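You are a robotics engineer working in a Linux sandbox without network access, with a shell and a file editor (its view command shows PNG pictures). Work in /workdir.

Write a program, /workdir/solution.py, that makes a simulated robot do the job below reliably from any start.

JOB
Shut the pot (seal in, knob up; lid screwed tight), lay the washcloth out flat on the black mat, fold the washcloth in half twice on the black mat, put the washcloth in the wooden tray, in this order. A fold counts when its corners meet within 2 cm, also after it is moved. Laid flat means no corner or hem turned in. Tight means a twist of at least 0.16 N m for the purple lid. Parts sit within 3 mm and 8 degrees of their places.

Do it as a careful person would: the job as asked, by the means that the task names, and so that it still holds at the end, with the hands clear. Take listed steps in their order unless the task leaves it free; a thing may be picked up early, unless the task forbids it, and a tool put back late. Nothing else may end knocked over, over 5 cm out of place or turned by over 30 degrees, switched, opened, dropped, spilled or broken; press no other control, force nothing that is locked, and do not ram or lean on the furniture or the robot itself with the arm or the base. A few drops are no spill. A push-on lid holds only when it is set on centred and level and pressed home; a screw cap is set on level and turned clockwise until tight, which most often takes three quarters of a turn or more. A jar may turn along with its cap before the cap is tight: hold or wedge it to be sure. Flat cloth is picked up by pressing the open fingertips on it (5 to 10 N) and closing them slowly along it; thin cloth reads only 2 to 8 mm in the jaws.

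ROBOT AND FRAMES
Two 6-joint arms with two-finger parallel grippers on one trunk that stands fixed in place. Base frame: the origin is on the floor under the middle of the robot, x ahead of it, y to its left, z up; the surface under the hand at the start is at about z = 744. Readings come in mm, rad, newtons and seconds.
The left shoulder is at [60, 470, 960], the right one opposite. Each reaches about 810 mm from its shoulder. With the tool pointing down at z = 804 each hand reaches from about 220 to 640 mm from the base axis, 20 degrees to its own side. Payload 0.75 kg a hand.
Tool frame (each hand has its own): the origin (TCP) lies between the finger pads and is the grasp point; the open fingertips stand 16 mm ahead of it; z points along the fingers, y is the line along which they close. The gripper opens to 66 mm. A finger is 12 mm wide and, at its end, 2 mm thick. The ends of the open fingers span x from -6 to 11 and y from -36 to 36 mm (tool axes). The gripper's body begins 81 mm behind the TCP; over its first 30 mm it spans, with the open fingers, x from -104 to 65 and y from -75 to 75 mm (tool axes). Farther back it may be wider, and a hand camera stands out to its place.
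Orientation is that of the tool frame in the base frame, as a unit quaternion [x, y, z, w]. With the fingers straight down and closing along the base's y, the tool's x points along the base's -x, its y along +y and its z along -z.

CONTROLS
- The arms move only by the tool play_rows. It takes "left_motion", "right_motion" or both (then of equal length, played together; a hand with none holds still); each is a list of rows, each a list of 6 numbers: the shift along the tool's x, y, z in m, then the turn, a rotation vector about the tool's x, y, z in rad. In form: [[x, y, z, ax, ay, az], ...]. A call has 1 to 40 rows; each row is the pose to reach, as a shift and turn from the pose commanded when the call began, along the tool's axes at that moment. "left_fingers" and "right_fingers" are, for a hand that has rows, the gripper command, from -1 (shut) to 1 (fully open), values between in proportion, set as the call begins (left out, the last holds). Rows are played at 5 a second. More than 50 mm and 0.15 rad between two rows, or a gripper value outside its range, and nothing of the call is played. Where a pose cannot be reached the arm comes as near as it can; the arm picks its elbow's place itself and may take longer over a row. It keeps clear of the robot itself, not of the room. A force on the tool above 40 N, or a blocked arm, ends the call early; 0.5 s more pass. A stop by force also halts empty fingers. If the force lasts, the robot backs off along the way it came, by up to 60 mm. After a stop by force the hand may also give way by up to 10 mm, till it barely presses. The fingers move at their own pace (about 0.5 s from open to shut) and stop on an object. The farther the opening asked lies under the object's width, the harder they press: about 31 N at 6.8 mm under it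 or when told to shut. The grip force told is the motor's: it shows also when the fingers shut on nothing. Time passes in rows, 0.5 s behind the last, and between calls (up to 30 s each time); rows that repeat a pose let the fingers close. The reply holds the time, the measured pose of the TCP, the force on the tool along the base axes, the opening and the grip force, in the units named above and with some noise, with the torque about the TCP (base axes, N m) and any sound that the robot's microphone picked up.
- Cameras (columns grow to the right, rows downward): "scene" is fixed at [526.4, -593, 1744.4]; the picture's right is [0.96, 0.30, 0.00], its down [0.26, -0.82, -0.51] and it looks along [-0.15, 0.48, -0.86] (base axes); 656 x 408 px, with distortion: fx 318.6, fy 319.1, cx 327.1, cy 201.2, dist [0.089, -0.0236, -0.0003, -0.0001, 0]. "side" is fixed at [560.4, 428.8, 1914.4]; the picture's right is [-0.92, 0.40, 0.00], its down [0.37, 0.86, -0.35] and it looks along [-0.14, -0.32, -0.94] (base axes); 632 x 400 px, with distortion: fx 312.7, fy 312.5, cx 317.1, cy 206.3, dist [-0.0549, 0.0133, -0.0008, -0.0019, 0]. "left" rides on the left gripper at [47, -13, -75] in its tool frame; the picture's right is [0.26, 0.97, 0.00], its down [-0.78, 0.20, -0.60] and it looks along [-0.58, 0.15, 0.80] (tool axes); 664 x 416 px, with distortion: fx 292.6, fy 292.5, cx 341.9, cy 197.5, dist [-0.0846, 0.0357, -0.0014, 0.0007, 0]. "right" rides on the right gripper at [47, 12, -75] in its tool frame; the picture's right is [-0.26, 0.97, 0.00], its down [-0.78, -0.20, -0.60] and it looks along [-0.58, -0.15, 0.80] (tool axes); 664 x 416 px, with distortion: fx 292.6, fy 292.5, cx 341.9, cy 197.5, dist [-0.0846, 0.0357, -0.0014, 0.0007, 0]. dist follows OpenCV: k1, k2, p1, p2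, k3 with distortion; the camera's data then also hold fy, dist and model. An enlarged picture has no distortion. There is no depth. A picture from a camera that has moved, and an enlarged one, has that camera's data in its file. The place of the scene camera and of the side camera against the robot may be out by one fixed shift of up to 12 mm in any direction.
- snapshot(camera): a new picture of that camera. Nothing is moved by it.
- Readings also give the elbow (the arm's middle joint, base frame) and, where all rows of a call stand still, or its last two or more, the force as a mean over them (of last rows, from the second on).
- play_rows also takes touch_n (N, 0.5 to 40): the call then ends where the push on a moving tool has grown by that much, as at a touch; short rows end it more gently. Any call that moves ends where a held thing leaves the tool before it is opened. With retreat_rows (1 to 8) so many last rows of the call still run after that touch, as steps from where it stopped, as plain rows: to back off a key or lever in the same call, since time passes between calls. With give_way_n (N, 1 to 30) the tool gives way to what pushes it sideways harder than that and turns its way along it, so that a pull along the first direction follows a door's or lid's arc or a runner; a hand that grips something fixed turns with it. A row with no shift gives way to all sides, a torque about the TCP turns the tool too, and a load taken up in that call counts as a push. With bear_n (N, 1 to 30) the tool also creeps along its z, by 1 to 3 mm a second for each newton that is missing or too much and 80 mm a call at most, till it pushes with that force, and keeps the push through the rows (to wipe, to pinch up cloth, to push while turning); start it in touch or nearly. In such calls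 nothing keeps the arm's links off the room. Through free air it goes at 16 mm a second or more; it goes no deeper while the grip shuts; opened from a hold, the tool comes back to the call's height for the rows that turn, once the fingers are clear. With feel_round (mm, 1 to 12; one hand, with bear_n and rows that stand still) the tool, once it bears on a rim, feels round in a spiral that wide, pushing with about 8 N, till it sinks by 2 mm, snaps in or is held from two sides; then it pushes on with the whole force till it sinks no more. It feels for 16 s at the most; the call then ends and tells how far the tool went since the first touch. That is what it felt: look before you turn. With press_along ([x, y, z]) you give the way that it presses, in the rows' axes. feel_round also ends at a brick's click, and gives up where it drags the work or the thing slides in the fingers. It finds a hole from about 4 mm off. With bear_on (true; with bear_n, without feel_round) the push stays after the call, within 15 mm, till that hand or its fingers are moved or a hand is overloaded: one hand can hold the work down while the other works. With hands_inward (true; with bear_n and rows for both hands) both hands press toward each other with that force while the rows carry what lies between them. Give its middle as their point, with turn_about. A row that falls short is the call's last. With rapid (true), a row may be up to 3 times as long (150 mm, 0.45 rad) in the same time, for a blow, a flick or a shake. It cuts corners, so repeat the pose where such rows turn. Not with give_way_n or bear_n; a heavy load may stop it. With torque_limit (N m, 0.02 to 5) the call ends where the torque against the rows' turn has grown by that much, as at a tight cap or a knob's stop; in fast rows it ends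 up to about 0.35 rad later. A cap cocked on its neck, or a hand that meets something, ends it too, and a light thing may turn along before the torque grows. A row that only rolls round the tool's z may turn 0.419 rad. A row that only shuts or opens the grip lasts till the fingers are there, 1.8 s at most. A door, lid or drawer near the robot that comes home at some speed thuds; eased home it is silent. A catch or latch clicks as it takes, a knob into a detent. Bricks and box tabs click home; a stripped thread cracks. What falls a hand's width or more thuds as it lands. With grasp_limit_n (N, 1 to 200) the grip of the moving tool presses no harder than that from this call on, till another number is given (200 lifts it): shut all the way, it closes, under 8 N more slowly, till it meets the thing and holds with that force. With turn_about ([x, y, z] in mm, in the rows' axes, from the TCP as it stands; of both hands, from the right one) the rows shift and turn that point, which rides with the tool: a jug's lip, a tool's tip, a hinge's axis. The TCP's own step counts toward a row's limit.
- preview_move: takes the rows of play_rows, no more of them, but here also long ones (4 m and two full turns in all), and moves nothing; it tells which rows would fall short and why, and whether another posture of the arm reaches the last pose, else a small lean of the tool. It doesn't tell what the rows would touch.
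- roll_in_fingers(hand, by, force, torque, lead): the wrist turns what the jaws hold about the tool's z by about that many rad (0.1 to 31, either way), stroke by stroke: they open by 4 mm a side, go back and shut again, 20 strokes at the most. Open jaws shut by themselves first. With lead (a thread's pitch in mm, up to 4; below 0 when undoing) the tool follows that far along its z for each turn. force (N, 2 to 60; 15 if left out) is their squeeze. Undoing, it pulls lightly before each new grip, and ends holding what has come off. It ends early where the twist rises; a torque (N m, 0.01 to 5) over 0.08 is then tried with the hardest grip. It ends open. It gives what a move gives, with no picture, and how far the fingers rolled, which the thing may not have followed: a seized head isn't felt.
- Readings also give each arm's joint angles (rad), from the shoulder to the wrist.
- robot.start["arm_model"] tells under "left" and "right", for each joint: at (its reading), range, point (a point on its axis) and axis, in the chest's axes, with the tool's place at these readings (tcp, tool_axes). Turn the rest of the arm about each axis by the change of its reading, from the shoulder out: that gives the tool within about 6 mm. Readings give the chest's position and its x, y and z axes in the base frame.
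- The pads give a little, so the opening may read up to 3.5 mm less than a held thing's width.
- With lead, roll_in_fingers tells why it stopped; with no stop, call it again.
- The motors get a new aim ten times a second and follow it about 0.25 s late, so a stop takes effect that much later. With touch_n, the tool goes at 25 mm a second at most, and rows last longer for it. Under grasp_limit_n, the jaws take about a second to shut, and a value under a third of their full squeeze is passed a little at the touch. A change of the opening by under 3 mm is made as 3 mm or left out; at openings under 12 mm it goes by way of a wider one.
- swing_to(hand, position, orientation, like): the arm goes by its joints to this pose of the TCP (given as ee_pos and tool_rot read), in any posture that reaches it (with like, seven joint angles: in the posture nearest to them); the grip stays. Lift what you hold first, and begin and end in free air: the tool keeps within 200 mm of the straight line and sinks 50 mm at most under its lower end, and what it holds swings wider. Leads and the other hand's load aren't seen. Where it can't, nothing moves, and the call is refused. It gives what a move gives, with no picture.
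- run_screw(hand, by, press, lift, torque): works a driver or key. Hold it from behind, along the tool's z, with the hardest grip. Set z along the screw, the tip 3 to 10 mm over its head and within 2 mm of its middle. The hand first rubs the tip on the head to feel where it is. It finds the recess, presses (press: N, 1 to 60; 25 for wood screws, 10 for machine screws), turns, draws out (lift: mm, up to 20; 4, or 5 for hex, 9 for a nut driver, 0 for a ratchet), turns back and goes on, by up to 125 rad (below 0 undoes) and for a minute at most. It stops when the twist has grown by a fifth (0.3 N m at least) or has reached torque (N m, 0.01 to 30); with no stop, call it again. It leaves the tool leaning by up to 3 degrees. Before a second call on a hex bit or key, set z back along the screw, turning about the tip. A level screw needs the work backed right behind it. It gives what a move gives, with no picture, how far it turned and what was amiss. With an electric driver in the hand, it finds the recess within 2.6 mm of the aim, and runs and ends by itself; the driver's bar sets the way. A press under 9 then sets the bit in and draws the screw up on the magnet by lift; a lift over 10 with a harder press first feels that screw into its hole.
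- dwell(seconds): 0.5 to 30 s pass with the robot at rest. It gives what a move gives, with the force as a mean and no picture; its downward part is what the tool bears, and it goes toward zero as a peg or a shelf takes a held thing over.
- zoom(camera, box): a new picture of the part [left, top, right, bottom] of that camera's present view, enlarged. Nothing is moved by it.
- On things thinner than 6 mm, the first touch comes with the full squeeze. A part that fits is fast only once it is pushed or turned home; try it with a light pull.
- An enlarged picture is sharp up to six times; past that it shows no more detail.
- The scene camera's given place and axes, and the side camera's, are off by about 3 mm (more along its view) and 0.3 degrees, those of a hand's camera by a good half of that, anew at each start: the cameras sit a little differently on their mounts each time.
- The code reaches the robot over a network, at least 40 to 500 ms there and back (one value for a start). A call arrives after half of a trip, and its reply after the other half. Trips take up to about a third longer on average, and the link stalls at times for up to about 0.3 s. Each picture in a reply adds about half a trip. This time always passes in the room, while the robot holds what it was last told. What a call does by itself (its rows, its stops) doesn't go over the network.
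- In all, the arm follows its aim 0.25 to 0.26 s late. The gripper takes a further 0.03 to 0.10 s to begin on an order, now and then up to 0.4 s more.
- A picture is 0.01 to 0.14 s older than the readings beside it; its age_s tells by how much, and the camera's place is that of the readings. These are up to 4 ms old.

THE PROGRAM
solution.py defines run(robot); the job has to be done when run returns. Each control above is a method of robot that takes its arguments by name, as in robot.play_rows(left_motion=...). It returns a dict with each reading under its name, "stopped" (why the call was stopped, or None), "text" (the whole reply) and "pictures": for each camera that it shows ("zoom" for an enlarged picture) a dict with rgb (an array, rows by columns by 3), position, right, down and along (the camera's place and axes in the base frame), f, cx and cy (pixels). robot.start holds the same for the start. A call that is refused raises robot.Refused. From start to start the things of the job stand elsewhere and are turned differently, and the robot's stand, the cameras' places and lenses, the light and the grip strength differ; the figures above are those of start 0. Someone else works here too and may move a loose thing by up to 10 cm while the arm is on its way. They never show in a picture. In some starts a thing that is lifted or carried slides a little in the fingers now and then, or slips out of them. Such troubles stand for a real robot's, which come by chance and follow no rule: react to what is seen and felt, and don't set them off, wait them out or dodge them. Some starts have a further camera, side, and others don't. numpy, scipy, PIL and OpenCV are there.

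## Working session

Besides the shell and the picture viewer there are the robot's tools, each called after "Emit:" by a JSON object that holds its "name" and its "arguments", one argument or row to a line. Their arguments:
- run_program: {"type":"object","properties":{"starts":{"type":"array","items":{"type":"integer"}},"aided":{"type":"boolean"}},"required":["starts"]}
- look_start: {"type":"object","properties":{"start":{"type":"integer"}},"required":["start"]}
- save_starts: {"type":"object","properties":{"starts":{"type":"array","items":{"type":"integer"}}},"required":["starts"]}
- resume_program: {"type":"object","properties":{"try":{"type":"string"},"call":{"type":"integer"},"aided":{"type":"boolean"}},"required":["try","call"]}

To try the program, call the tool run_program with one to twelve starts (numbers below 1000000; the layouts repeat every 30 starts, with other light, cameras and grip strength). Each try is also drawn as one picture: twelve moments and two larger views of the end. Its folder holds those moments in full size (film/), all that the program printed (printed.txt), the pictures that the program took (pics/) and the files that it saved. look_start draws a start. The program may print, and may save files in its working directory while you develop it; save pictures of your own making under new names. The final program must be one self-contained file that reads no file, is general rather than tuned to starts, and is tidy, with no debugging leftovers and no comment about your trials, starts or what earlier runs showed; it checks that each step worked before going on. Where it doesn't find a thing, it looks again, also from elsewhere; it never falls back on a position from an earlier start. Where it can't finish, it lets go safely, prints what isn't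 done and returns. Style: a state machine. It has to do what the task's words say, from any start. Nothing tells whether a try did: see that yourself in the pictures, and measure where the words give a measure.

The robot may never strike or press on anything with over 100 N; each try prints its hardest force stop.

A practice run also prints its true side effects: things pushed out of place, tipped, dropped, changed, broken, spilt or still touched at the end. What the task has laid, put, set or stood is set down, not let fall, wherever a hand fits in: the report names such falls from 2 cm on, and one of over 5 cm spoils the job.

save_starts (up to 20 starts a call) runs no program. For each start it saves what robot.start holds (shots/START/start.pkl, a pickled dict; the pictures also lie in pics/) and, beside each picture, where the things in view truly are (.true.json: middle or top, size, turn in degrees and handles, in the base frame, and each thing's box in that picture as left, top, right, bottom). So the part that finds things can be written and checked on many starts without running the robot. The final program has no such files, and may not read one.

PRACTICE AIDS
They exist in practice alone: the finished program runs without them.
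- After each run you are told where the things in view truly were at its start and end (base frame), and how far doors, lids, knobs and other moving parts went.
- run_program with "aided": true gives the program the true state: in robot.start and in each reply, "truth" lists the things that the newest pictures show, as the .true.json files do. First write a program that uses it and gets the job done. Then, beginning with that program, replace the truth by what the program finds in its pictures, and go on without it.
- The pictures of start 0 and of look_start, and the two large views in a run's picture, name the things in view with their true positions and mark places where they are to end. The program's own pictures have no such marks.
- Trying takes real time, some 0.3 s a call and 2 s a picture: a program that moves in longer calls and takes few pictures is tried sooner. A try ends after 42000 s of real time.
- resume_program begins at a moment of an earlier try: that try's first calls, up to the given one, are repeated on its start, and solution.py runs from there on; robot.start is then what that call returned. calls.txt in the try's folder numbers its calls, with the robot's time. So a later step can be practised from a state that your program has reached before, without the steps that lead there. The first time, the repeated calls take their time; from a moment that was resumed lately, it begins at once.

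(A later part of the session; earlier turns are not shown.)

```bash
cd /workdir && cat src/30_arm.py src/40_survey.py
```

```text
class Arm:
    """One arm: its geometry, its calibration and the play that friction gives its joints."""

    PLAY = np.array([1.2, 10.5, 6.5, 0.8, 3.2, 2.4]) / 1000
    STIFFNESS = np.array([72, 265, 227, 47, 78, 12]) * 1000.0
    # Joint offsets, sag, shoulder shift, link lengths, and the camera mount's turn and shift.
    SPREAD = np.r_[0.02, 0.015, 0.015, 0.06, 0.06, 0.08, [0.008] * 3, 10, 10, 5, 2.5, 2.5, [0.005] * 3, [1.5] * 3]
    STRETCH = 575.0
    BODY = np.array([[x, y, z] for x, y in ((-104, -35), (-104, 35), (65, -40), (65, 40), (0, -75), (0, 75))
                     for z in (-81, -140)], float)

    def __init__(self, name, start):
        model = start["arm_model"][name]
        points = np.array(model["point"], float)
        self.name = name
        self.side = 1.0 if name == LEFT else -1.0
        self.shoulder = np.array(start["chest position"]) + points[1]
        self.upper, self.fore = length(points[3] - points[1]), length(points[5] - points[3])
        self.hand = length(model["tcp"] - points[5])
        self.calibration = np.zeros(len(self.SPREAD))
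        self.lag = np.zeros(6)
        self.strain = np.zeros(6)
        self.fingers = None
        self.walls = np.full(2, np.inf)
        self.read(start)
        self.mount = self.reading.inverse() @ Picture(start["pictures"][name]).pose

    def read(self, reply):
        rotation = Rotation.from_quat(reply[self.name + "_tool_rot"]).as_matrix()
        self.reading = Pose(reply[self.name + "_ee_pos"], rotation)
        self.opening = reply[self.name + "_opening"]
        self.force = np.array(reply.get(self.name + "_mean force", reply[self.name + "_force"]))
        self.moment = np.array(reply[self.name + "_moment"])

    @property
    def pose(self):
        return self.true_pose(self.reading)

    def wrist(self, pose):
        return pose.p - self.hand * pose.R[:, 2]

    def joints(self, pose):
        """The six joint axes, and a point on each, with the tool at this pose."""
        wrist = self.wrist(pose)
        span = wrist - self.shoulder
        pitch = unit([-span[1], span[0], 0.0])
        distance = min(length(span), self.upper + self.fore - 1)
        bend = np.arccos((self.upper ** 2 + distance ** 2 - self.fore ** 2) / (2 * self.upper * distance))
        elbow = self.shoulder + self.upper * turn(-bend * pitch) @ unit(span)
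        forearm = unit(wrist - elbow)
        axes = np.array([UP, pitch, pitch, forearm, unit(np.cross(forearm, pose.R[:, 2])), pose.R[:, 2]])
        return axes, np.array([self.shoulder, self.shoulder, elbow, wrist, wrist, wrist])

    def jacobian(self, pose):
        axes, points = self.joints(pose)
        return np.hstack([axes, np.cross(axes, pose.p - points)]).T

    def true_pose(self, reading, calibration=None, joints=None):
        x = self.calibration if calibration is None else calibration
        axes, points = joints or self.joints(reading)
        load = (points[3] + reading.p) / 2
        levers = (np.cross(load - points, -UP) * axes).sum(axis=1) / 400
        angles = x[:6] + np.array([0, x[6], x[7], x[8], x[8], 0]) * levers
        p, R = reading.p, reading.R
        for axis, point, angle in zip(axes[::-1], points[::-1], angles[::-1]):
            joint = turn(axis * angle)
            p, R = point + joint @ (p - point), joint @ R
        return Pose(p + x[9:12] + x[12] * unit(points[2] - points[1]) + x[13] * axes[3], R)

    def reading_for(self, pose, rounds=3):
        reading = pose
        for _ in range(rounds):
            reading = reading @ self.true_pose(reading).inverse() @ pose
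        return reading

    def true_mount(self, calibration=None):
        x = self.calibration if calibration is None else calibration
        return self.mount.twisted(x[14:20])

    def place_picture(self, picture):
        """Gives a picture from this hand its calibrated pose."""
        if not hasattr(picture, "reading"):
            picture.reading = picture.pose @ self.mount.inverse()
        picture.tool = self.true_pose(picture.reading)
        picture.pose = picture.tool @ self.true_mount()

    def calibrate(self, pictures, mat, reaches):
        """Fits the calibration to the mat's edges; returns how many edge points agree."""
        joints = [self.joints(picture.reading) for picture in pictures]
        for reach in reaches:
            matches = [mat.match_edge(picture, reach) for picture in pictures]

            def misses(x):
                mount = self.true_mount(x)
                return np.concatenate([match.misses(self.true_pose(match.picture.reading, x, j) @ mount)
                                       for match, j in zip(matches, joints)])

            self.calibration = robust_fit(misses, self.SPREAD, self.calibration, max(1.5, reach / 8), rounds=3)
            for picture in pictures:
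                self.place_picture(picture)
        errors = np.abs(misses(self.calibration))
        log("calibrate", self.name, len(errors), (errors < 1.5).sum(), np.median(errors).round(2), np.degrees(self.calibration[:9]), self.calibration[9:14], np.degrees(self.calibration[14:17]), self.calibration[17:])  # DEV
        return int((errors < 1.5).sum())

    def reaches(self, pose, stretch=STRETCH):
        body = pose.p + self.BODY @ pose.R.T
        if (length(self.wrist(pose) - self.shoulder) > stretch + 40
                or (body[:, :2] > self.walls - 8).any() or body[:, 2].min() < MAT_Z + 15):
            return False
        reading = self.reading_for(pose, 1)
        axes, points = self.joints(reading)
        span = points[3] - self.shoulder
        roll = np.arccos(np.clip(axes[4] @ reading.R[:, 1], -1, 1))
        bend = np.arccos(axes[3] @ axes[5])
        return (length(span) < stretch and length(span[:2]) > 120
                and points[2, 2] - self.shoulder[2] > 0.185 * self.upper
                and 0.3 < bend < 2.05 and roll < 2.8 and axes[4] @ axes[1] > 0.3)

    def balls(self):
        """Centres and radii of balls that fill the arm as it stands."""
        pose = self.pose
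        points = self.joints(pose)[1]
        chain = [(points[1], 70), (points[2], 65), (points[3], 60), (pose.p - 120 * pose.R[:, 2], 105),
                 (pose.p - 45 * pose.R[:, 2], 55), (pose.tip, 8 + self.opening / 2)]
        return [(a + (b - a) * t, r + (s - r) * t)
                for (a, r), (b, s) in zip(chain, chain[1:]) for t in np.linspace(0, 1, 8)]

    def azimuth(self, point):
        return bearing(np.asarray(point)[:2] - self.shoulder[:2])

    def roll(self, pose):
        """The hand's yaw, were it not leaning, from the arm's own heading."""
        upright = turn(tilt_of(pose.R) * unit(np.cross(pose.R[:, 2], -UP))) @ pose.R
        return wrap(bearing(-upright[:, 0]) - self.azimuth(pose.p))

    def pushing(self, pose, force):
        """The pose to aim at for the soft joints to push with this force at the fingertips of pose."""
        jacobian = self.jacobian(pose)
        torques = jacobian.T @ np.r_[np.cross(pose.tip - pose.p, force), force]
        return pose.twisted(jacobian @ (torques / self.STIFFNESS))

    @property
    def aim(self):
        """Where the hand would be if it touched nothing."""
        return self.true_pose(self.reading.twisted(self.strain))

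    @property
    def command(self):
        """What the motors were last told, as a reading."""
        free = self.reading.twisted(self.strain)
        return free.twisted(self.jacobian(free) @ self.lag)

    def rows(self, poses):
        """Rows that lead through these poses, with each joint's play taken up, and the play that is left."""
        previous, command = self.reading.twisted(self.strain), self.command
        lag, rows = self.lag, [np.zeros(6)]
        for pose in poses:
            reading = self.reading_for(pose)
            jacobian = self.jacobian(reading)
            change = np.linalg.lstsq(jacobian, previous.twist_to(reading), rcond=None)[0]
            lag = np.clip(lag + change * self.PLAY / 0.0006, -self.PLAY, self.PLAY)
            row = command.inverse() @ reading.twisted(jacobian @ lag)
            spin = rotation_vector(row.R)
            spin += 2 * np.pi * unit(spin) * np.round((rows[-1][3:] - spin) @ unit(spin) / (2 * np.pi))
            step = np.r_[row.p / 1000, spin] - rows[-1]
            rows.append(rows[-1] + step / max(1, length(step[:3]) / 0.049, length(step[3:]) / 0.147))
            previous = reading
        return np.round(rows[1:], 5).tolist(), lag


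class Rig:
    """The robot: calibrated moves and pictures."""

    def __init__(self, robot):
        self.robot = robot
        self.left, self.right = Arm(LEFT, robot.start), Arm(RIGHT, robot.start)
        self.arms = (self.left, self.right)
        self.first = {name: Picture(data) for name, data in robot.start["pictures"].items()}
        self.fixed = {name: picture.pose for name, picture in self.first.items() if name not in (LEFT, RIGHT)}
        self.reply = robot.start

    def other(self, arm):
        return self.right if arm is self.left else self.left

    def call(self, control, **arguments):
        try:
            self.reply = getattr(self.robot, control)(**arguments)
        except self.robot.Refused as refusal:
            raise Trouble(f"{control} was refused: {refusal}") from refusal
        note_reply(control, arguments, self.reply)  # DEV
        if LEFT + "_ee_pos" in self.reply:
            for arm in self.arms:
                arm.read(self.reply)
        return self.reply

    def play(self, paths, openings=None, touching=False, **options):
        """Plays a pose a row for each arm in paths; returns why it stopped early, if it did."""
        count = max(len(path) for path in paths.values())
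        for first in range(0, count, 40):
            arguments, lags, ends = dict(options), {}, {}
            for arm, path in paths.items():
                poses = (path + path[-1:] * (count - len(path)))[first:first + 40]
                arguments[arm.name + "_motion"], lags[arm] = arm.rows(poses)
                ends[arm] = arm.reading_for(poses[-1])
                if openings and arm in openings:
                    arguments[arm.name + "_fingers"] = float(np.clip(2 * openings[arm] / FULL_OPENING - 1, -1, 1))
            reply = self.call("play_rows", **arguments)
            stopped = reply["stopped"] or next((key for key in reply if "out of reach" in key), None)
            for arm in paths:
                note_lag(arm, lags[arm], ends[arm], paths[arm], touching or stopped)  # DEV
                if not stopped:
                    arm.lag, arm.strain = lags[arm], touching * arm.reading.twist_to(ends[arm])
                elif "row's line" in stopped:
                    arm.lag = lags[arm]
                else:
                    arm.lag, arm.strain = np.zeros(6), np.zeros(6)
            if stopped:
                return stopped
        return None

    def move(self, goals, speed=170.0, rest=0, **options):
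        """Leads each arm in straight legs through its goal or list of goals, all in step."""
        legs = {arm: [arm.aim] + (goal if isinstance(goal, list) else [goal]) for arm, goal in goals.items()}
        count = max(len(stops) for stops in legs.values())
        paths = {arm: [] for arm in goals}
        for k in range(1, count):
            starts = {arm: stops[min(k - 1, len(stops) - 1)] for arm, stops in legs.items()}
            twists = {arm: starts[arm].twist_to(stops[min(k, len(stops) - 1)]) for arm, stops in legs.items()}
            rows = max(max(length(t[3:]) / (speed / 5), length(t[:3]) / 0.12) for t in twists.values())
            rows = max(1, int(np.ceil(rows)))
            for arm in goals:
                paths[arm] += [starts[arm].twisted(twists[arm] * i / rows) for i in range(1, rows + 1)]
        return self.play({arm: path + path[-1:] * rest for arm, path in paths.items()}, **options)

    def settle(self, arm, pose, tolerance=1.2, **options):
        """Moves the hand to pose and corrects what it falls short by."""
        for _ in range(3):
            stopped = self.move({arm: pose}, rest=2, **options)
            log("   settle", arm.pose.twist_to(pose)[3:], np.degrees(arm.pose.twist_to(pose)[:3]))  # DEV
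            if stopped or length(arm.pose.p - pose.p) < tolerance:
                break
        return stopped

    def press(self, arm, pose, force):
        """Presses down on what the hand meets at pose, till about that force is read."""
        asked = 0.4 * force
        for _ in range(6):
            stopped = self.move({arm: arm.pushing(pose, -asked * UP)}, speed=40, rest=2, touching=True)
            log("   press", asked, arm.force, pose.twist_to(arm.pose)[3:])  # DEV
            if stopped or force - arm.force[2] < 2.0:
                break
            asked += 0.55 * (force - arm.force[2])
        return stopped

    def ease(self, arms):
        """Takes the push off without moving the hands."""
        motions = {}
        for arm in arms:
            row = arm.command.inverse() @ arm.reading
            whole = np.r_[row.p / 1000, rotation_vector(row.R)]
            motions[arm.name + "_motion"] = [(whole * share).tolist() for share in (0.25, 0.5, 0.75, 1.0)]
            arm.lag, arm.strain = np.zeros(6), np.zeros(6)
        self.call("play_rows", **motions)

    def shut(self, arms, force=200, rows=3):
        """Shuts the fingers where they stand."""
        aims = {arm: arm.reading.twisted(arm.strain) for arm in arms}
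        self.still(arms, rows, {arm: 0 for arm in arms}, grasp_limit_n=force)
        for arm in arms:
            arm.strain = arm.reading.twist_to(aims[arm])

    def still(self, arms, rows=1, openings=None, **options):
        """Rows that stand still, to work the fingers or to bear on something."""
        for arm in arms:
            options[arm.name + "_motion"] = [[0.0] * 6] * rows
            if openings and arm in openings:
                options[arm.name + "_fingers"] = float(np.clip(2 * openings[arm] / FULL_OPENING - 1, -1, 1))
        return self.call("play_rows", **options)["stopped"]

    def look(self, camera, box=None):
        """A picture, enlarged if a box is given, with its calibrated pose."""
        if box is None:
            data = self.call("snapshot", camera=camera)["pictures"][camera]
        else:
            data = self.call("zoom", camera=camera, box=[int(round(v)) for v in box])["pictures"]["zoom"]
        picture = Picture(data, self.first[camera].table_colour)
        if camera in self.fixed:
            picture.pose = self.fixed[camera]
        else:
            getattr(self, camera).place_picture(picture)
        self.mark_hidden(camera, picture)
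        note_picture(camera, picture)  # DEV
        return picture

    def mark_hidden(self, camera, picture):
        """Marks the pixels in which the robot itself shows."""
        picture.hidden = np.zeros(picture.rgb.shape[:2], np.float32)
        for arm in self.arms:
            if arm.name != camera:
                for centre, radius in arm.balls():
                    depth = (centre - picture.pose.p) @ picture.pose.R[:, 2]
                    if depth > radius:
                        pixel = picture.project(centre).astype(int).tolist()
                        cv2.circle(picture.hidden, pixel, int(picture.focal[0] * radius / depth), 1.0, -1)
            elif arm.fingers is not None:
                pixels = np.indices(picture.size).T
                whole = self.first[camera].project(picture.pose.p + picture.rays(pixels), picture.pose)
                picture.hidden = np.fmax(picture.hidden, picture.sample(whole, arm.fingers))

    def look_at(self, camera, points):
        """The part of a camera's view that holds these points, enlarged."""
        first = self.first[camera]
        if camera in self.fixed:
            pose = self.fixed[camera]
        else:
            pose = getattr(self, camera).pose @ getattr(self, camera).true_mount()
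        pixels = np.clip(first.project(points, pose), 0, first.size)
        low, high = pixels.min(axis=0), pixels.max(axis=0)
        if (high - low).min() < 12:
            return self.look(camera)
        return self.look(camera, np.r_[low, high])


def within_reach(arm, pose):
    """The pose, drawn in towards the shoulder as far as it needs to be."""
    for _ in range(40):
        if length(arm.wrist(arm.reading_for(pose, 1)) - arm.shoulder) < arm.STRETCH - 5:
            break
        pose = pose.shifted(-10 * at_height(heading(arm.azimuth(pose.p)), 0.0))
    return pose


def lifted(arm, z):
    """The hand's pose, raised to z if it is lower."""
    here = arm.pose
    return within_reach(arm, Pose(at_height(here.p, max(here.p[2], z)), here.R))


def halfway(arm, first, second):
    """Halfway from one pose to the other, turning the way that the wrist can."""
    middle = (first.p + second.p) / 2
    yaw = arm.azimuth(middle) + (arm.roll(first) + arm.roll(second)) / 2
    lean = unit(first.R[:, 2] + second.R[:, 2])
    return Pose(middle, tool_axes(yaw, np.arccos(-lean[2]), bearing(lean)))


def aim_pose(arm, eye, target):
    """The camera stands at eye and sees target between the open fingers."""
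    sight = unit([0, 0, FINGER_TIP] - arm.mount.p)
    side = unit(np.cross(sight, np.cross([0, 1, 0], sight)))
    line = unit(target - eye)
    axes = tool_axes(bearing(line), np.arccos(-line[2])) @ np.array([np.cross(side, sight), side, sight])
    return Pose(eye - axes @ arm.mount.p, axes)


def watch_pose(arm, target, distance=540.0):
    """The camera sees target from this distance, from as steeply above as it can, just short of the fingertips."""
    target = at_height(target, MAT_Z)
    beyond = target + at_height(0.13 * distance * heading(arm.azimuth(target)), 0.0)
    for slant in np.arange(0.2, 1.3, 0.04):
        pose = aim_pose(arm, target - distance * tool_axes(arm.azimuth(target), slant)[:, 2], beyond)
        if arm.reaches(pose, arm.STRETCH - 15):
            break
    return pose


def rest_pose(arm):
    return Pose(arm.shoulder + [230, -arm.side * 30, 60], tool_axes(-arm.side * 0.15))


def park(rig, arms=None):
    """Up first, then back beside the shoulder, where no view of the table is blocked."""
    rig.move({arm: [lifted(arm, 880), rest_pose(arm)] for arm in arms or rig.arms}, speed=200)


# Places from the mat's middle (y to the arm's own side), height, yaw and tilt in degrees.
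SURVEY_VIEWS = ((-200, 330, 990, -50, -15), (-200, 150, 1010, -25, -10), (-230, 150, 900, 10, 15),
                (-60, 160, 890, -50, 30), (20, 230, 960, -115, 20), (-120, 260, 930, -80, 0))


def finger_mask(pictures):
    """Pixels that are dark in all of a hand's pictures."""
    light = np.sort([picture.colour[..., 2] for picture in pictures], axis=0)[-2]
    return cv2.dilate((light < -0.85).astype(np.uint8), disc(5)).astype(np.float32)


def calibrate_arms(rig, mat):
    pictures = {arm: [] for arm in rig.arms}
    for x, y, z, yaw, tilt in SURVEY_VIEWS:
        goals = {}
        for arm in rig.arms:
            place = at_height(mat.place([x, arm.side * y]), z)
            axes = tool_axes(arm.side * np.radians(yaw), np.radians(tilt), arm.azimuth(place))
            goals[arm] = within_reach(arm, Pose(place, axes))
        rig.move(goals, speed=200, rest=2)
        for arm in rig.arms:
            pictures[arm].append(rig.look(arm.name))
    for arm in rig.arms:
        arm.fingers = finger_mask(pictures[arm])
    return all([arm.calibrate(pictures[arm], mat, (60, 40, 20, 10, 5)) > 150 for arm in rig.arms])
```

```bash
cd /workdir && cat src/55_pot.py src/50_rounds.py
```

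```text
class PotWork:
    """Finds, carries and fits the pot's parts with the left hand."""

    TRAVEL_Z = TABLE_Z + 105
    # Where to look, from the mat's middle.
    SEARCH = ((-110, 330), (-110, 520), (-110, 140), (90, 330), (90, 520), (90, 140), (-200, 420), (-110, -40))
    # From the TCP to where the camera sees the pot past a held part.
    ASIDE = np.array([28.0, 72.0, 0.0])
    KNOB_WIDTH, KNOB_HEIGHT, SEAL_DEPTH = 12.4, 12.0, 6.0
    LID_WIDTH, LID_DEPTH, THREAD_PITCH = 55.0, 5.0, 4.0
    SPREAD, TIGHT, HARD_PRESS = 38.0, 0.2, 32.5
    ROOM_TO_TURN = 105.0

    def __init__(self, rig, mat):
        self.rig, self.mat, self.arm = rig, mat, rig.left
        self.overviews = []
        self.pot = None
        self.taken_from = None

    def travel(self, pose, opening=None):
        """Up, across above everything on the table, and down to pose."""
        high = [end.shifted(max(0.0, self.TRAVEL_Z - end.tip[2]) * UP) for end in (self.arm.pose, pose)]
        return self.rig.move({self.arm: [high[0], halfway(self.arm, *high), high[1], pose]}, rest=2,
                             openings=None if opening is None else {self.arm: opening})

    def sightings(self, part):
        """Places where the part seems to stand: first in the pictures at hand, then in new ones."""
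        plan, tried = Plan(self.mat.place([30, 280]), [300, 380], 2), []
        for source in self.overviews[::-1][:3] + [self.mat.place(place) for place in self.SEARCH]:
            if not isinstance(source, Picture):
                self.rig.move({self.arm: [lifted(self.arm, 860), watch_pose(self.arm, source, 400)]},
                              speed=200, rest=2, openings={self.arm: FULL_OPENING})
                source = self.rig.look(self.arm.name)
                self.overviews.append(source)
            foot = part.spot(source, plan, tried)
            log("spot", part.name, foot)  # DEV
            if foot is not None:
                tried.append(foot)
                yield foot, source

    def grip_axes(self, part, foot, picture=None):
        """The hand's axes that keep it clear of the walls, and the fingers clear of what the picture shows."""
        around = np.array([[x, side * (part.radius + y), 0.0]
                           for x in (-12, 0, 12) for y in range(6, 46, 4) for side in (-1, 1)])
        for tilt in (0.0, -0.15, -0.3, -0.45):
            choices = []
            for change in np.arange(-2.4, 2.41, 0.1):
                yaw, cost = self.arm.azimuth(foot) + change, 0.3 * abs(change)
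                if picture is not None:
                    colour = picture.sample(picture.project(foot + around @ tool_axes(yaw).T)[None])
                    cost += 4 * (~(is_table(colour) | (colour[..., 2] < -0.3) & ~is_purple(colour))).mean()
                if self.arm.reaches(Pose.with_tip(foot, tool_axes(yaw, tilt))):
                    choices.append((cost, yaw))
            if choices:
                log("grip yaw", np.degrees(min(choices)[1]), "tilt", tilt, "cost", min(choices)[0])  # DEV
                return tool_axes(min(choices)[1], tilt)
        raise Trouble(f"the {part.name} is out of reach")

    def measure(self, part, foot, **options):
        self.close_up = self.rig.look_at(self.arm.name, part.box(foot, 14))
        return part.measure(self.close_up, foot, **options)

    def hover(self, part, known=None):
        """Brings the open hand over the part, trying a known place first; returns the part's exact place."""
        for foot, picture in chain([] if known is None else [(known, None)], self.sightings(part)):
            above = foot + (part.height + 30) * UP
            if length(self.arm.pose.tip - above) > 12 or self.arm.opening < FULL_OPENING - 5:
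                self.travel(Pose.with_tip(above, self.grip_axes(part, foot, picture)), FULL_OPENING)
            foot = self.measure(part, at_height(foot, TABLE_Z), rise=2.0)
            if foot is not None:
                return foot
        raise Trouble(f"the {part.name} was not found")

    def grasp(self, foot, axes, clear_height, grip_height, width):
        """Shuts the fingers on a round thing at grip_height over its foot; returns the foot in the tool frame."""
        arm, rig = self.arm, self.rig
        grip = Pose.with_tip(foot + grip_height * UP, axes)
        above = grip.shifted((clear_height - grip_height + 6) * UP)
        rig.move({arm: [halfway(arm, arm.pose, above.shifted(20 * UP)), above.shifted(20 * UP), above]},
                 speed=100, rest=2, openings={arm: width + 18})
        if rig.settle(arm, grip, 2.0, speed=50) or arm.pose.p[2] - grip.p[2] > 4:
            raise Trouble("the fingers came down on something")
        rig.shut([arm])
        log("   shut", arm.opening)  # DEV
        if abs(arm.opening + 1.5 - width) > 4:
            raise Trouble("the fingers did not close on the part")
        return arm.pose.R.T @ (foot - arm.pose.p)

    def pick(self, part, grip_height, width):
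        held = self.grasp(self.hover(part), self.arm.pose.R, part.height, grip_height, width)
        self.taken_from = self.arm.pose
        return held

    def let_go(self, opening=FULL_OPENING):
        self.rig.ease([self.arm])
        self.rig.still([self.arm], 2, {self.arm: opening})
        self.rig.move({self.arm: self.arm.pose.shifted(42 * UP)}, speed=80, rest=1)
        self.taken_from = None

    def put_back(self):
        """Sets a part that is still in the fingers down where it was taken."""
        if self.taken_from is not None and self.arm.opening > 6:
            self.travel(self.taken_from.shifted(25 * UP))
            self.rig.move({self.arm: self.taken_from}, speed=30, rest=1, touching=True)
        self.let_go(min(FULL_OPENING, self.arm.opening + 12))

    def bring(self, part, held):
        """Carries the held part to just over the pot; returns the pose in which its foot is level with the rim."""
        arm, rig = self.arm, self.rig
        start = arm.pose.R
        for change in sorted(np.arange(-2.4, 2.41, 0.1), key=abs):
            axes = turn((arm.azimuth(self.pot) + change - bearing(-start[:, 0])) * UP) @ start
            over = Pose(self.pot + (POT.height + 22) * UP - axes @ held, axes)
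            aside = over.shifted(-at_height(axes @ self.ASIDE, 0.0))
            if arm.reaches(over.shifted(-40 * UP)) and arm.reaches(aside):
                break
        else:
            raise Trouble("the pot is out of reach")
        if self.travel(aside):
            raise Trouble(f"the {part.name} did not get to the pot")
        foot = self.measure(part, arm.pose.p + arm.pose.R @ held, reach=6.0, rise=6.0, held=True)
        if foot is None:
            raise Trouble(f"the {part.name} does not sit in the fingers")
        log("held", held, arm.pose.R.T @ (foot - arm.pose.p))  # DEV
        held = arm.pose.R.T @ (foot - arm.pose.p)
        pot = self.measure(POT, self.pot)
        if pot is None:
            raise Trouble("the pot has moved")
        self.pot = pot
        level = Pose(pot + POT.height * UP - axes @ held, axes)
        rig.move({arm: [level.shifted(22 * UP), level.shifted(8 * UP)]}, speed=80, rest=2)
        if rig.settle(arm, level.shifted(3 * UP), speed=40):
            raise Trouble(f"the {part.name} did not get to the pot")
        return level

    def find_open_pot(self):
        """Looks into the pot; True if the seal is not in it."""
        self.pot = self.hover(POT, self.pot)
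        return POT.coloured(self.close_up, self.pot, is_butter) > POT.coloured(self.close_up, self.pot, is_white)

    def insert_seal(self):
        level = self.bring(SEAL, self.pick(SEAL, 4.5, self.KNOB_WIDTH))
        seat = level.shifted(-self.SEAL_DEPTH * UP)
        self.rig.move({self.arm: seat}, speed=25, rest=1, touching=True)
        self.rig.press(self.arm, seat, 16)
        self.let_go(24)

    def press_seal(self):
        """Presses on the knob with the shut fingers and so feels whether the seal is home."""
        arm, rig = self.arm, self.rig
        top = self.pot + (POT.height - self.SEAL_DEPTH + self.KNOB_HEIGHT) * UP
        touch = Pose(top - arm.pose.R @ lowest_nip(tilt_of(arm.pose.R)), arm.pose.R)
        rig.move({arm: touch.shifted(12 * UP)}, speed=80, rest=2, openings={arm: 0})
        rig.settle(arm, touch.shifted(6 * UP), 1.8, speed=40)
        rig.press(arm, touch, self.HARD_PRESS)
        rise = arm.pose.p[2] - touch.p[2]
        log("knob rise", rise)  # DEV
        self.let_go(0)
        if rise > 3.2:
            raise Trouble("the seal is not home")

    def make_room(self):
        """Shifts the pot from a wall that would keep the hand from turning."""
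        shift = at_height(np.minimum(self.arm.walls - self.ROOM_TO_TURN - self.pot[:2], 0.0), 0.0)
        if length(shift) > 5:
            self.grasp(self.hover(POT, self.pot), self.arm.pose.R, POT.height + 8, 28.0, self.LID_WIDTH - 1)
            start = self.arm.pose
            self.rig.move({self.arm: [start.shifted(4 * UP), start.shifted(shift + 4 * UP), start.shifted(shift)]},
                          speed=50, rest=2)
            self.let_go()
            self.pot = self.hover(POT, self.pot + shift)

    def set_lid_on(self):
        level = self.bring(LID, self.pick(LID, 6.0, self.LID_WIDTH))
        seat = level.shifted(-self.LID_DEPTH * UP)
        self.rig.move({self.arm: seat}, speed=25, rest=1, touching=True)
        self.rig.press(self.arm, seat, 10)
        log("lid rise", self.arm.pose.p[2] - seat.p[2])  # DEV
        if self.arm.pose.p[2] - seat.p[2] > 2.8:
            raise Trouble("the lid did not go over the neck")
        self.let_go()

    def free_rolls(self, tip):
        """The longest run of angles from the arm's own heading, clockwise, at which the hand has room."""
        runs = [[]]
        for change in np.arange(2.4, -2.41, -0.12):
            if self.arm.reaches(Pose.with_tip(tip, tool_axes(self.arm.azimuth(tip) + change))):
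                runs[-1].append(change)
            else:
                runs.append([])
        if max(map(len, runs)) < 5:
            raise Trouble("there is no room to turn the lid")
        return max(runs, key=len)

    def turn_lid(self):
        """One clockwise stroke with the spread fingertips on the lid, pressing so that the pot stays.

        Returns how far it turned and whether the lid came tight."""
        arm, rig = self.arm, self.rig
        self.pot = self.hover(CAPPED_POT, self.pot)
        top = self.pot + CAPPED_POT.height * UP
        rolls = self.free_rolls(top)
        touch = Pose.with_tip(top, tool_axes(arm.azimuth(top) + rolls[0]))
        above = touch.shifted(25 * UP)
        rig.move({arm: [halfway(arm, arm.pose, above), above]}, openings={arm: self.SPREAD})
        rig.settle(arm, touch.shifted(6 * UP), 1.5, speed=50)
        if rig.press(arm, touch, self.HARD_PRESS):
            raise Trouble("the fingertips did not come to bear on the lid")
        pushed, first = arm.aim, arm.roll(arm.pose)
        path = [Pose(pushed.p - self.THREAD_PITCH * angle / (2 * np.pi) * UP, pushed.R @ turn(angle * UP))
                for angle in rolls[0] - np.array(rolls[1:])]
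        z0 = arm.pose.tip[2]  # DEV
        stopped = rig.play({arm: path}, touching=True, torque_limit=self.TIGHT)
        turned = first - arm.roll(arm.pose)
        log("stroke", np.degrees(turned), arm.force, arm.moment * 100, z0, arm.pose.tip - self.pot)  # DEV
        self.pot = at_height(arm.pose.tip, TABLE_Z)
        self.let_go(self.SPREAD)
        return turned, "torque" in (stopped or "")


def edge_field(picture, blur):
    """Each edge's direction as a doubled angle, of length 1 along the edge's ridge."""
    colour = cv2.GaussianBlur(picture.colour, (0, 0), blur)
    gx, gy = (cv2.Sobel(colour, -1, *order) / 8 for order in ((1, 0), (0, 1)))
    strength = cv2.dilate((gx * gx + gy * gy).sum(axis=2), disc(1.5 * blur + 1)) + (0.02 / (blur + 0.8)) ** 2
    return np.dstack([(gx * gx - gy * gy).sum(axis=2), (2 * gx * gy).sum(axis=2)]) / strength[..., None]


class Round:
    """A round thing, known by the colour of its face and by level circles (radius, height over its foot)."""

    RING = at_height(heading(np.linspace(0, 2 * np.pi, 60, endpoint=False)).T, 0.0)

    def __init__(self, name, circles, face_height, has_colour):
        self.name, self.circles, self.face_height, self.has_colour = name, circles, face_height, has_colour
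        self.radius, self.height = circles[0]

    def box(self, foot, margin):
        return np.concatenate([foot + self.RING * (self.radius + margin) + z * UP for z in (0, self.height)])

    def fit(self, picture, foot, reach, step, rise=0.0):
        """The foot within reach, and within rise in height, at which the circles lie best on edges; how well they do."""
        sight = foot + self.height * UP - picture.pose.p
        field = edge_field(picture, max(0.6, 0.8 * step * picture.focal[0] / length(sight)))
        shifts = np.arange(-reach, reach + 0.01, step)
        x, y, z = np.meshgrid(shifts, shifts, np.arange(-rise, rise + 0.01, 2 * step))
        feet = foot + np.column_stack([x.ravel(), y.ravel(), 0 * z.ravel()]) + z.reshape(-1, 1) * sight / sight[2]
        score = -0.01 * np.abs(z.ravel())
        for radius, height in self.circles:
            circle = radius * self.RING + height * UP
            pixels = picture.project(foot + circle)
            nx, ny = across(unit(np.roll(pixels, 1, axis=0) - np.roll(pixels, -1, axis=0))).T
            found = np.nan_to_num(picture.sample(picture.project(feet[:, None] + circle), field))
            score += (found[..., 0] * (nx * nx - ny * ny) + found[..., 1] * 2 * nx * ny).mean(axis=1) / len(self.circles)
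        return feet[np.argmax(score)], float(score.max())

    def coloured(self, picture, foot, has_colour=None):
        """The share of the face that has the thing's colour, or another."""
        face = foot + self.face_height * UP + np.array([9, 12, 15])[:, None, None] * self.RING
        return float((has_colour or self.has_colour)(picture.sample(picture.project(face))).mean())

    def measure(self, picture, foot, reach=14.0, rise=0.0, held=False):
        """The foot's exact place in a close picture; None if the thing is not near there."""
        foot = self.fit(picture, foot, reach, 1.0, rise)[0]
        foot, score = self.fit(picture, foot, 1.5, 0.25, 2.0)
        log("measure", self.name, foot, round(score, 2), round(self.coloured(picture, foot), 2))  # DEV
        dump_round(self, picture, foot)  # DEV
        if held:
            return foot if score > 0.22 else None
        return foot if score > 0.4 and self.coloured(picture, foot) > 0.3 else None

    def spot(self, picture, plan, elsewhere=()):
        """The foot's place in a picture from afar, but for those ruled out; None if the thing does not show."""
        face = self.has_colour(plan.draw(picture, TABLE_Z + self.face_height)).astype(np.float32)
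        inner, outer = (cv2.blur(face, (int(size / plan.step),) * 2) for size in (28, 90))
        likeness = inner - outer
        best, best_score = None, 0.45
        for _ in range(6):
            cell = np.unravel_index(np.argmax(likeness), likeness.shape)
            if likeness[cell] < 0.25:
                break
            likeness[np.linalg.norm(plan.xy - plan.xy[cell], axis=2) < 35] = 0
            foot = self.fit(picture, at_height(plan.xy[cell], TABLE_Z), 15.0, 1.5)[0]
            foot, score = self.fit(picture, foot, 1.5, 0.5)
            _DEV.setdefault('spots', []).append((foot, score, self.coloured(picture, foot)))  # DEV
            if (score > best_score and self.coloured(picture, foot) > 0.6
                    and all(length(foot - place) > 25 for place in elsewhere)):
                best, best_score = foot, score
        return best


def is_white(colour):
    return (np.abs(colour[..., 0] + 0.42) < 0.21) & (np.abs(colour[..., 1]) < 0.12) & (colour[..., 2] > -0.75)


def is_purple(colour):
    return colour[..., 1] < -0.17


def is_butter(colour):
    return (np.abs(colour[..., 0] + 0.9) < 0.27) & (np.abs(colour[..., 1] - 0.08) < 0.12)


SEAL = Round("seal", ((20.6, 2.0),), 2.0, is_white)
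LID = Round("lid", ((26.9, 21.0),), 21.0, is_purple)
POT = Round("pot", ((24.3, 52.0), (21.0, 50.5)), 43.0, lambda colour: is_white(colour) | is_butter(colour))
CAPPED_POT = Round("capped pot", ((26.9, 66.0),), 66.0, is_purple)
```

```bash
cd /workdir && python3 tools/summ.py 050 | cut -c1-230; cat tools/summ.py; cat tools/flow.py tools/off.py
```

```text
050_start0 
   trail@27 L h264 72 
   trail@52 L h298 113 
   trail@77 R h358 79 stretch@92 !from close by the clot@98 
   trail@109 !the cloth is out of re@113 
   trail@122 L h316 80 stretch@137 !the cloth is out of re@154 
   trail@165 L h316 81 stretch@180 HALT stretch 344s
050_start1 
   trail@27 L h266 74 
   trail@52 R h334 77 stretch@67 !from close by the clot@73 
   trail@84 L h306 86 stretch@99 lay@122 [o0.74 t41.0 p272 a333 gap 12.3] 
   trail@134 L h342 25 stretch@149 !from close by the clot@155 
   trail@166 R h310 84 stretch@181 HALT stretch 350s
050_start12 
   trail@27 L h344 48 stretch@42 lay@65 [o1.0 t9.0 p293 a412 gap 11.5] iron@76 [o1.0 t8.0 p293 a412 gap 11.5] lay@98 [o0.98 t20.0 p289 a400 gap 9.4] lay@117 [o1.0 t7.0 p291 a415 gap 4.4] 
   fold_once@128 [o0.5 t17.0 p19 a297 gap 4.4] fold_twice@147 [o0.29 t33.0 p182 a191 gap 7.2] !the second fold is not@166 HALT fold_twice 285s
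050_start17 
   trail@27 L h274 99 
   trail@52 R h220 53 
   trail@77 L h296 70 
   trail@102 R h262 127 
   trail@127 R h328 82 stretch@142 !from close by the clot@148 
   trail@159 R h326 82 stretch@174 HALT stretch 345s
050_start2 
   trail@27 EMPTY@34 EMPTY@42 !from close by the clot@47 
   trail@55 L h318 29 stretch@70 lay@93 [o0.98 t14.0 p284 a408 gap 11.1] iron@104 [o0.99 t16.0 p283 a403 gap 3.7] 
   trail@118 R h320 81 stretch@133 lay@156 [o1.0 t10.0 p286 a415 gap 9.7] iron@167 HALT iron 331s
050_start23 
   trail@27 L h262 61 
   trail@52 L h320 106 stretch@67 !from close by the clot@73 
   trail@84 L h314 71 stretch@99 !from close by the clot@105 
   trail@116 L h254 85 
   trail@141 R h342 58 stretch@156 !from close by the clot@162 
   trail@173 L h310 73 stretch@188 HALT stretch 358s
050_start3 
   trail@27 L h288 61 
   trail@52 L h336 54 stretch@67 !from close by the clot@73 
   trail@84 R h358 54 stretch@99 !from close by the clot@105 
   trail@116 R h368 29 stretch@131 lay@154 [o0.98 t15.0 p293 a410 gap 8.8] iron@165 [o0.98 t14.0 p292 a408 gap 10.2] lay@187 HALT lay 331s
050_start5 
   trail@27 L h302 79 
   trail@52 R h326 74 stretch@67 !from close by the clot@73 
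   trail@84 R h314 70 stretch@99 !from close by the clot@105 
   trail@116 L h238 113 
   trail@141 L h302 20 
   trail@166 L h296 33 HALT find_cloth 342s
050_start8 
   trail@27 L h288 104 
   trail@52 R h322 64 stretch@67 lay@90 [o0.84 t22.0 p292 a397 gap 15.5] lay@109 [o0.99 t14.0 p290 a414 gap 8.0] !from close by the clot@123 [o0.99 t14.0 p290 a414 gap 7.9] 
   fold_once@132 !the far hem does not l@143 [o0.79 t24.0 p239 a366 gap 6.4] !from close by the clot@157 [o0.79 t24.0 p239 a366 gap 6.6] 
   trail@166 L h346 48 stretch@181 lay@204 HALT lay 358s
050_start9 
   trail@27 L h330 108 stretch@42 !from close by the clot@48 
   trail@59 L h324 51 stretch@74 !from close by the clot@80 
   trail@91 OOR@97 !the hand did not get t@97 
   trail@106 R h296 39 
   trail@131 L h340 61 stretch@146 lay@169 [o0.8 t28.0 p277 a383 gap 2.4] HALT judge_cloth 346s
# one line per attempt
import sys,glob,re
for d in sorted(sum((glob.glob('/workdir/runs/%s*'%a) for a in sys.argv[1:]),[])):
    out=[];cl=''
    for l in open(d+'/log.txt'):
        m=re.match(r'\[(\d+) (\d+)s\] (.*)',l)
        if not m:
            if 'Error' in l: out.append('EXC '+l.strip())
            continue
        n,t,x=m.groups()
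        if x.startswith('cloth'): cl=x
        if x.startswith('STATE') and not re.search('judge|find_cl|survey|look_into',x): out.append(('\n   ' if 'trail' in x or 'fold_once' in x else '')+x.split()[1]+'@'+n)
        if x.startswith('HANG'): out.append(x.split()[1][0].upper()+' h'+x.split()[2][:-2]+' '+''.join(re.findall(r'array\(\[ *(\d+)',x)))
        if x.startswith('TROUBLE'): out.append('!'+' '.join(x.split()[2:])[:22]+'@'+n)
        if re.match(r' *shut \w+ 0\.[0-3] ',x): out.append('EMPTY@'+n)
        if 'out of reach' in x and 'told' in x: out.append('OOR@'+n)
        if 'stopped:' in x: out.append('STOP@'+n+'('+x.split('stopped:')[1][:25]+')')
        if x.startswith('sheet') and out and re.match('lay|iron|fold|stow',[o for o in out if '@' in o and o.strip()[0].islower()][-1].strip() if any('@' in o and o.strip()[0].islower() for o in out) else ''):
            k=re.search(r'open ([\d.]+) top ([\d.]+) pairs (\d+) all (\d+)',cl)
            out.append('[%s gap %s]'%('o%s t%s p%s a%s'%k.groups() if k else '',max(map(float,re.search(r'gaps \[(.*?)\]',x).group(1).split()))))
        if x.startswith(('END','HALT')): out.append(x+' '+t+'s')
    print(d.split('/')[-1],' '.join(out))
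import sys
from PIL import Image, ImageDraw
# flow layout: out scale files
def flow(files,out,scale=1.0,W=1500):
    ims=[Image.open(f).convert('RGB') for f in files]
    ims=[i.resize((int(i.width*scale*(0.6 if i.width==664 else 1)),int(i.height*scale*(0.6 if i.width==664 else 1))),Image.LANCZOS) for i in ims]
    x=y=h=0;pos=[]
    for i in ims:
        if x+i.width>W and x: x=0;y+=h+3;h=0
        pos.append((x,y));x+=i.width+3;h=max(h,i.height)
    M=Image.new('RGB',(max(p[0]+i.width for p,i in zip(pos,ims)),y+h))
    for f,i,p in zip(files,ims,pos):
        t=f.split('start')[-1].replace('.jpg','').replace('_view',''); d=ImageDraw.Draw(i); d.rectangle((0,0,6*len(t)+4,11),fill=(0,0,0)); d.text((2,0),t,fill=(255,255,0)); M.paste(i,p)
    M.save(out)
flow(sys.argv[2:],'/workdir/viz/a.png',float(sys.argv[1]))
# offline access to the solution's code
import glob, pickle, numpy as np
src=''.join(open(f).read() for f in ['/workdir/src/10_geometry.py','/workdir/src/dev.py']+sorted(glob.glob('/workdir/src/[2-8]*.py')))
exec(compile(src,'sol','exec'))
_DEV['quiet']=True
def start(s): return pickle.load(open(f'/workdir/shots/{s}/start.pkl','rb'))
def runpics(d):
    out={}
    for n,r in pickle.load(open(d+'/pics.pkl','rb')).items():
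        if r['rgb'] is None: continue
        p=Picture(dict(rgb=cv2.imdecode(r['rgb'],1),position=r['pose'][0],right=r['pose'][1][:,0],down=r['pose'][1][:,1],along=r['pose'][1][:,2],f=r['focal'][0],fy=r['focal'][1],cx=r['centre'][0],cy=r['centre'][1],dist=r['distortion']),r['table_colour'])
        p.camera=r['camera']; p.truth=r['truth']; p.number=n
        if r.get('tool'): p.tool=Pose(*r['tool'])
        if r.get('hidden') is not None: p.hidden=cv2.imdecode(r['hidden'],0).astype(np.float32)
        out[n]=p
    return out
```

```bash
cd /workdir && ls runs/050_start0 | head -80 | tr '\n' ' '; rm -f viz/a.png; python3 tools/flow.py 0.9 runs/050_start0/d09[5-9]*view.jpg runs/050_start1/d07[0-3]*view.jpg runs/050_start23/d07[0-3]*view.jpg runs/050_start23/d10[2-5]*view.jpg runs/050_start3/d07[0-3]*view.jpg runs/050_start5/d07[0-3]*view.jpg runs/050_start9/d04[5-8]*view.jpg
```

```text
calls.txt ck.idx ck_021_find_cloth.pkl ck_027_judge_cloth.pkl ck_028_trail.pkl ck_045_find_cloth.pkl ck_052_judge_cloth.pkl ck_053_trail.pkl ck_070_find_cloth.pkl ck_077_judge_cloth.pkl ck_078_trail.pkl ck_093_stretch.pkl ck_102_find_cloth.pkl ck_109_judge_cloth.pkl ck_110_trail.pkl ck_115_find_cloth.pkl ck_122_judge_cloth.pkl ck_123_trail.pkl ck_138_stretch.pkl ck_158_find_cloth.pkl ck_165_judge_cloth.pkl ck_166_trail.pkl d023_view.jpg d026_view.jpg d031_view.jpg d035_peek.jpg d039_hang.jpg d047_view.jpg d051_view.jpg d056_view.jpg d060_peek.jpg d064_hang.jpg d072_view.jpg d076_view.jpg d081_view.jpg d085_peek.jpg d089_hang.jpg d096_view.jpg d098_view.jpg d099_trouble.jpg d104_view.jpg d108_view.jpg d113_view.jpg d114_trouble.jpg d117_view.jpg d121_view.jpg d126_view.jpg d130_peek.jpg d134_hang.jpg d141_view.jpg d143_view.jpg d147_peek.jpg d154_view.jpg d155_trouble.jpg d160_view.jpg d164_view.jpg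 d169_view.jpg d173_peek.jpg d177_hang.jpg film film.png lags.pkl log.txt pics pics.pkl printed.txt solution.py 
```

View /workdir/viz/a.png

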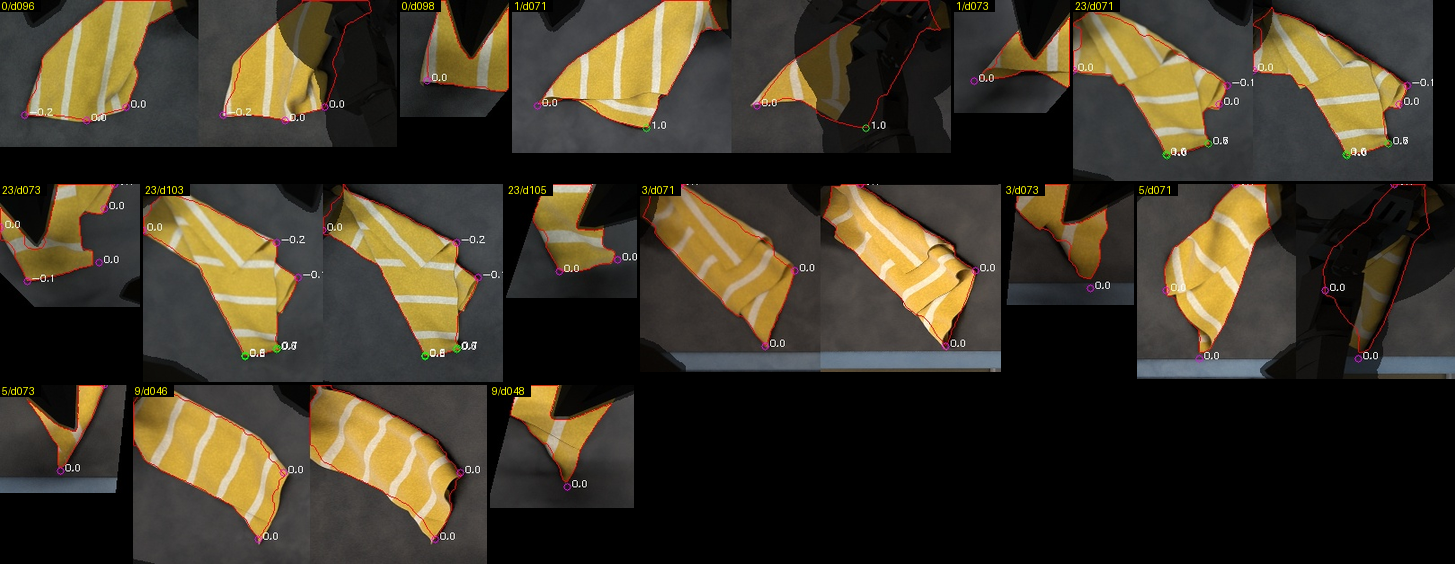

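```bash
cd /workdir && ls runs/050_start12/d*.jpg | sed 's/.*\///' | tr '\n' ' '; rm -f viz/a.png; python3 tools/flow.py 0.8 $(ls runs/050_start12/d*.jpg | awk -F'/d' '{n=substr($2,1,3)+0; if(n>=66 && n<=127) print}' | grep -v peek)
```

```text
d023_view.jpg d026_view.jpg d031_view.jpg d035_peek.jpg d039_hang.jpg d046_view.jpg d048_view.jpg d052_peek.jpg d059_view.jpg d061_view.jpg d065_peek.jpg d068_hem.jpg d075_view.jpg d089_view.jpg d092_view.jpg d093_view.jpg d098_peek.jpg d101_hem.jpg d108_view.jpg d111_view.jpg d112_view.jpg d117_peek.jpg d120_hem.jpg d127_view.jpg d131_view.jpg d132_view.jpg d137_peek.jpg d139_view.jpg d141_end.jpg d147_view.jpg d150_view.jpg d151_view.jpg d156_peek.jpg d158_view.jpg d160_end.jpg d166_view.jpg d167_trouble.jpg 
```

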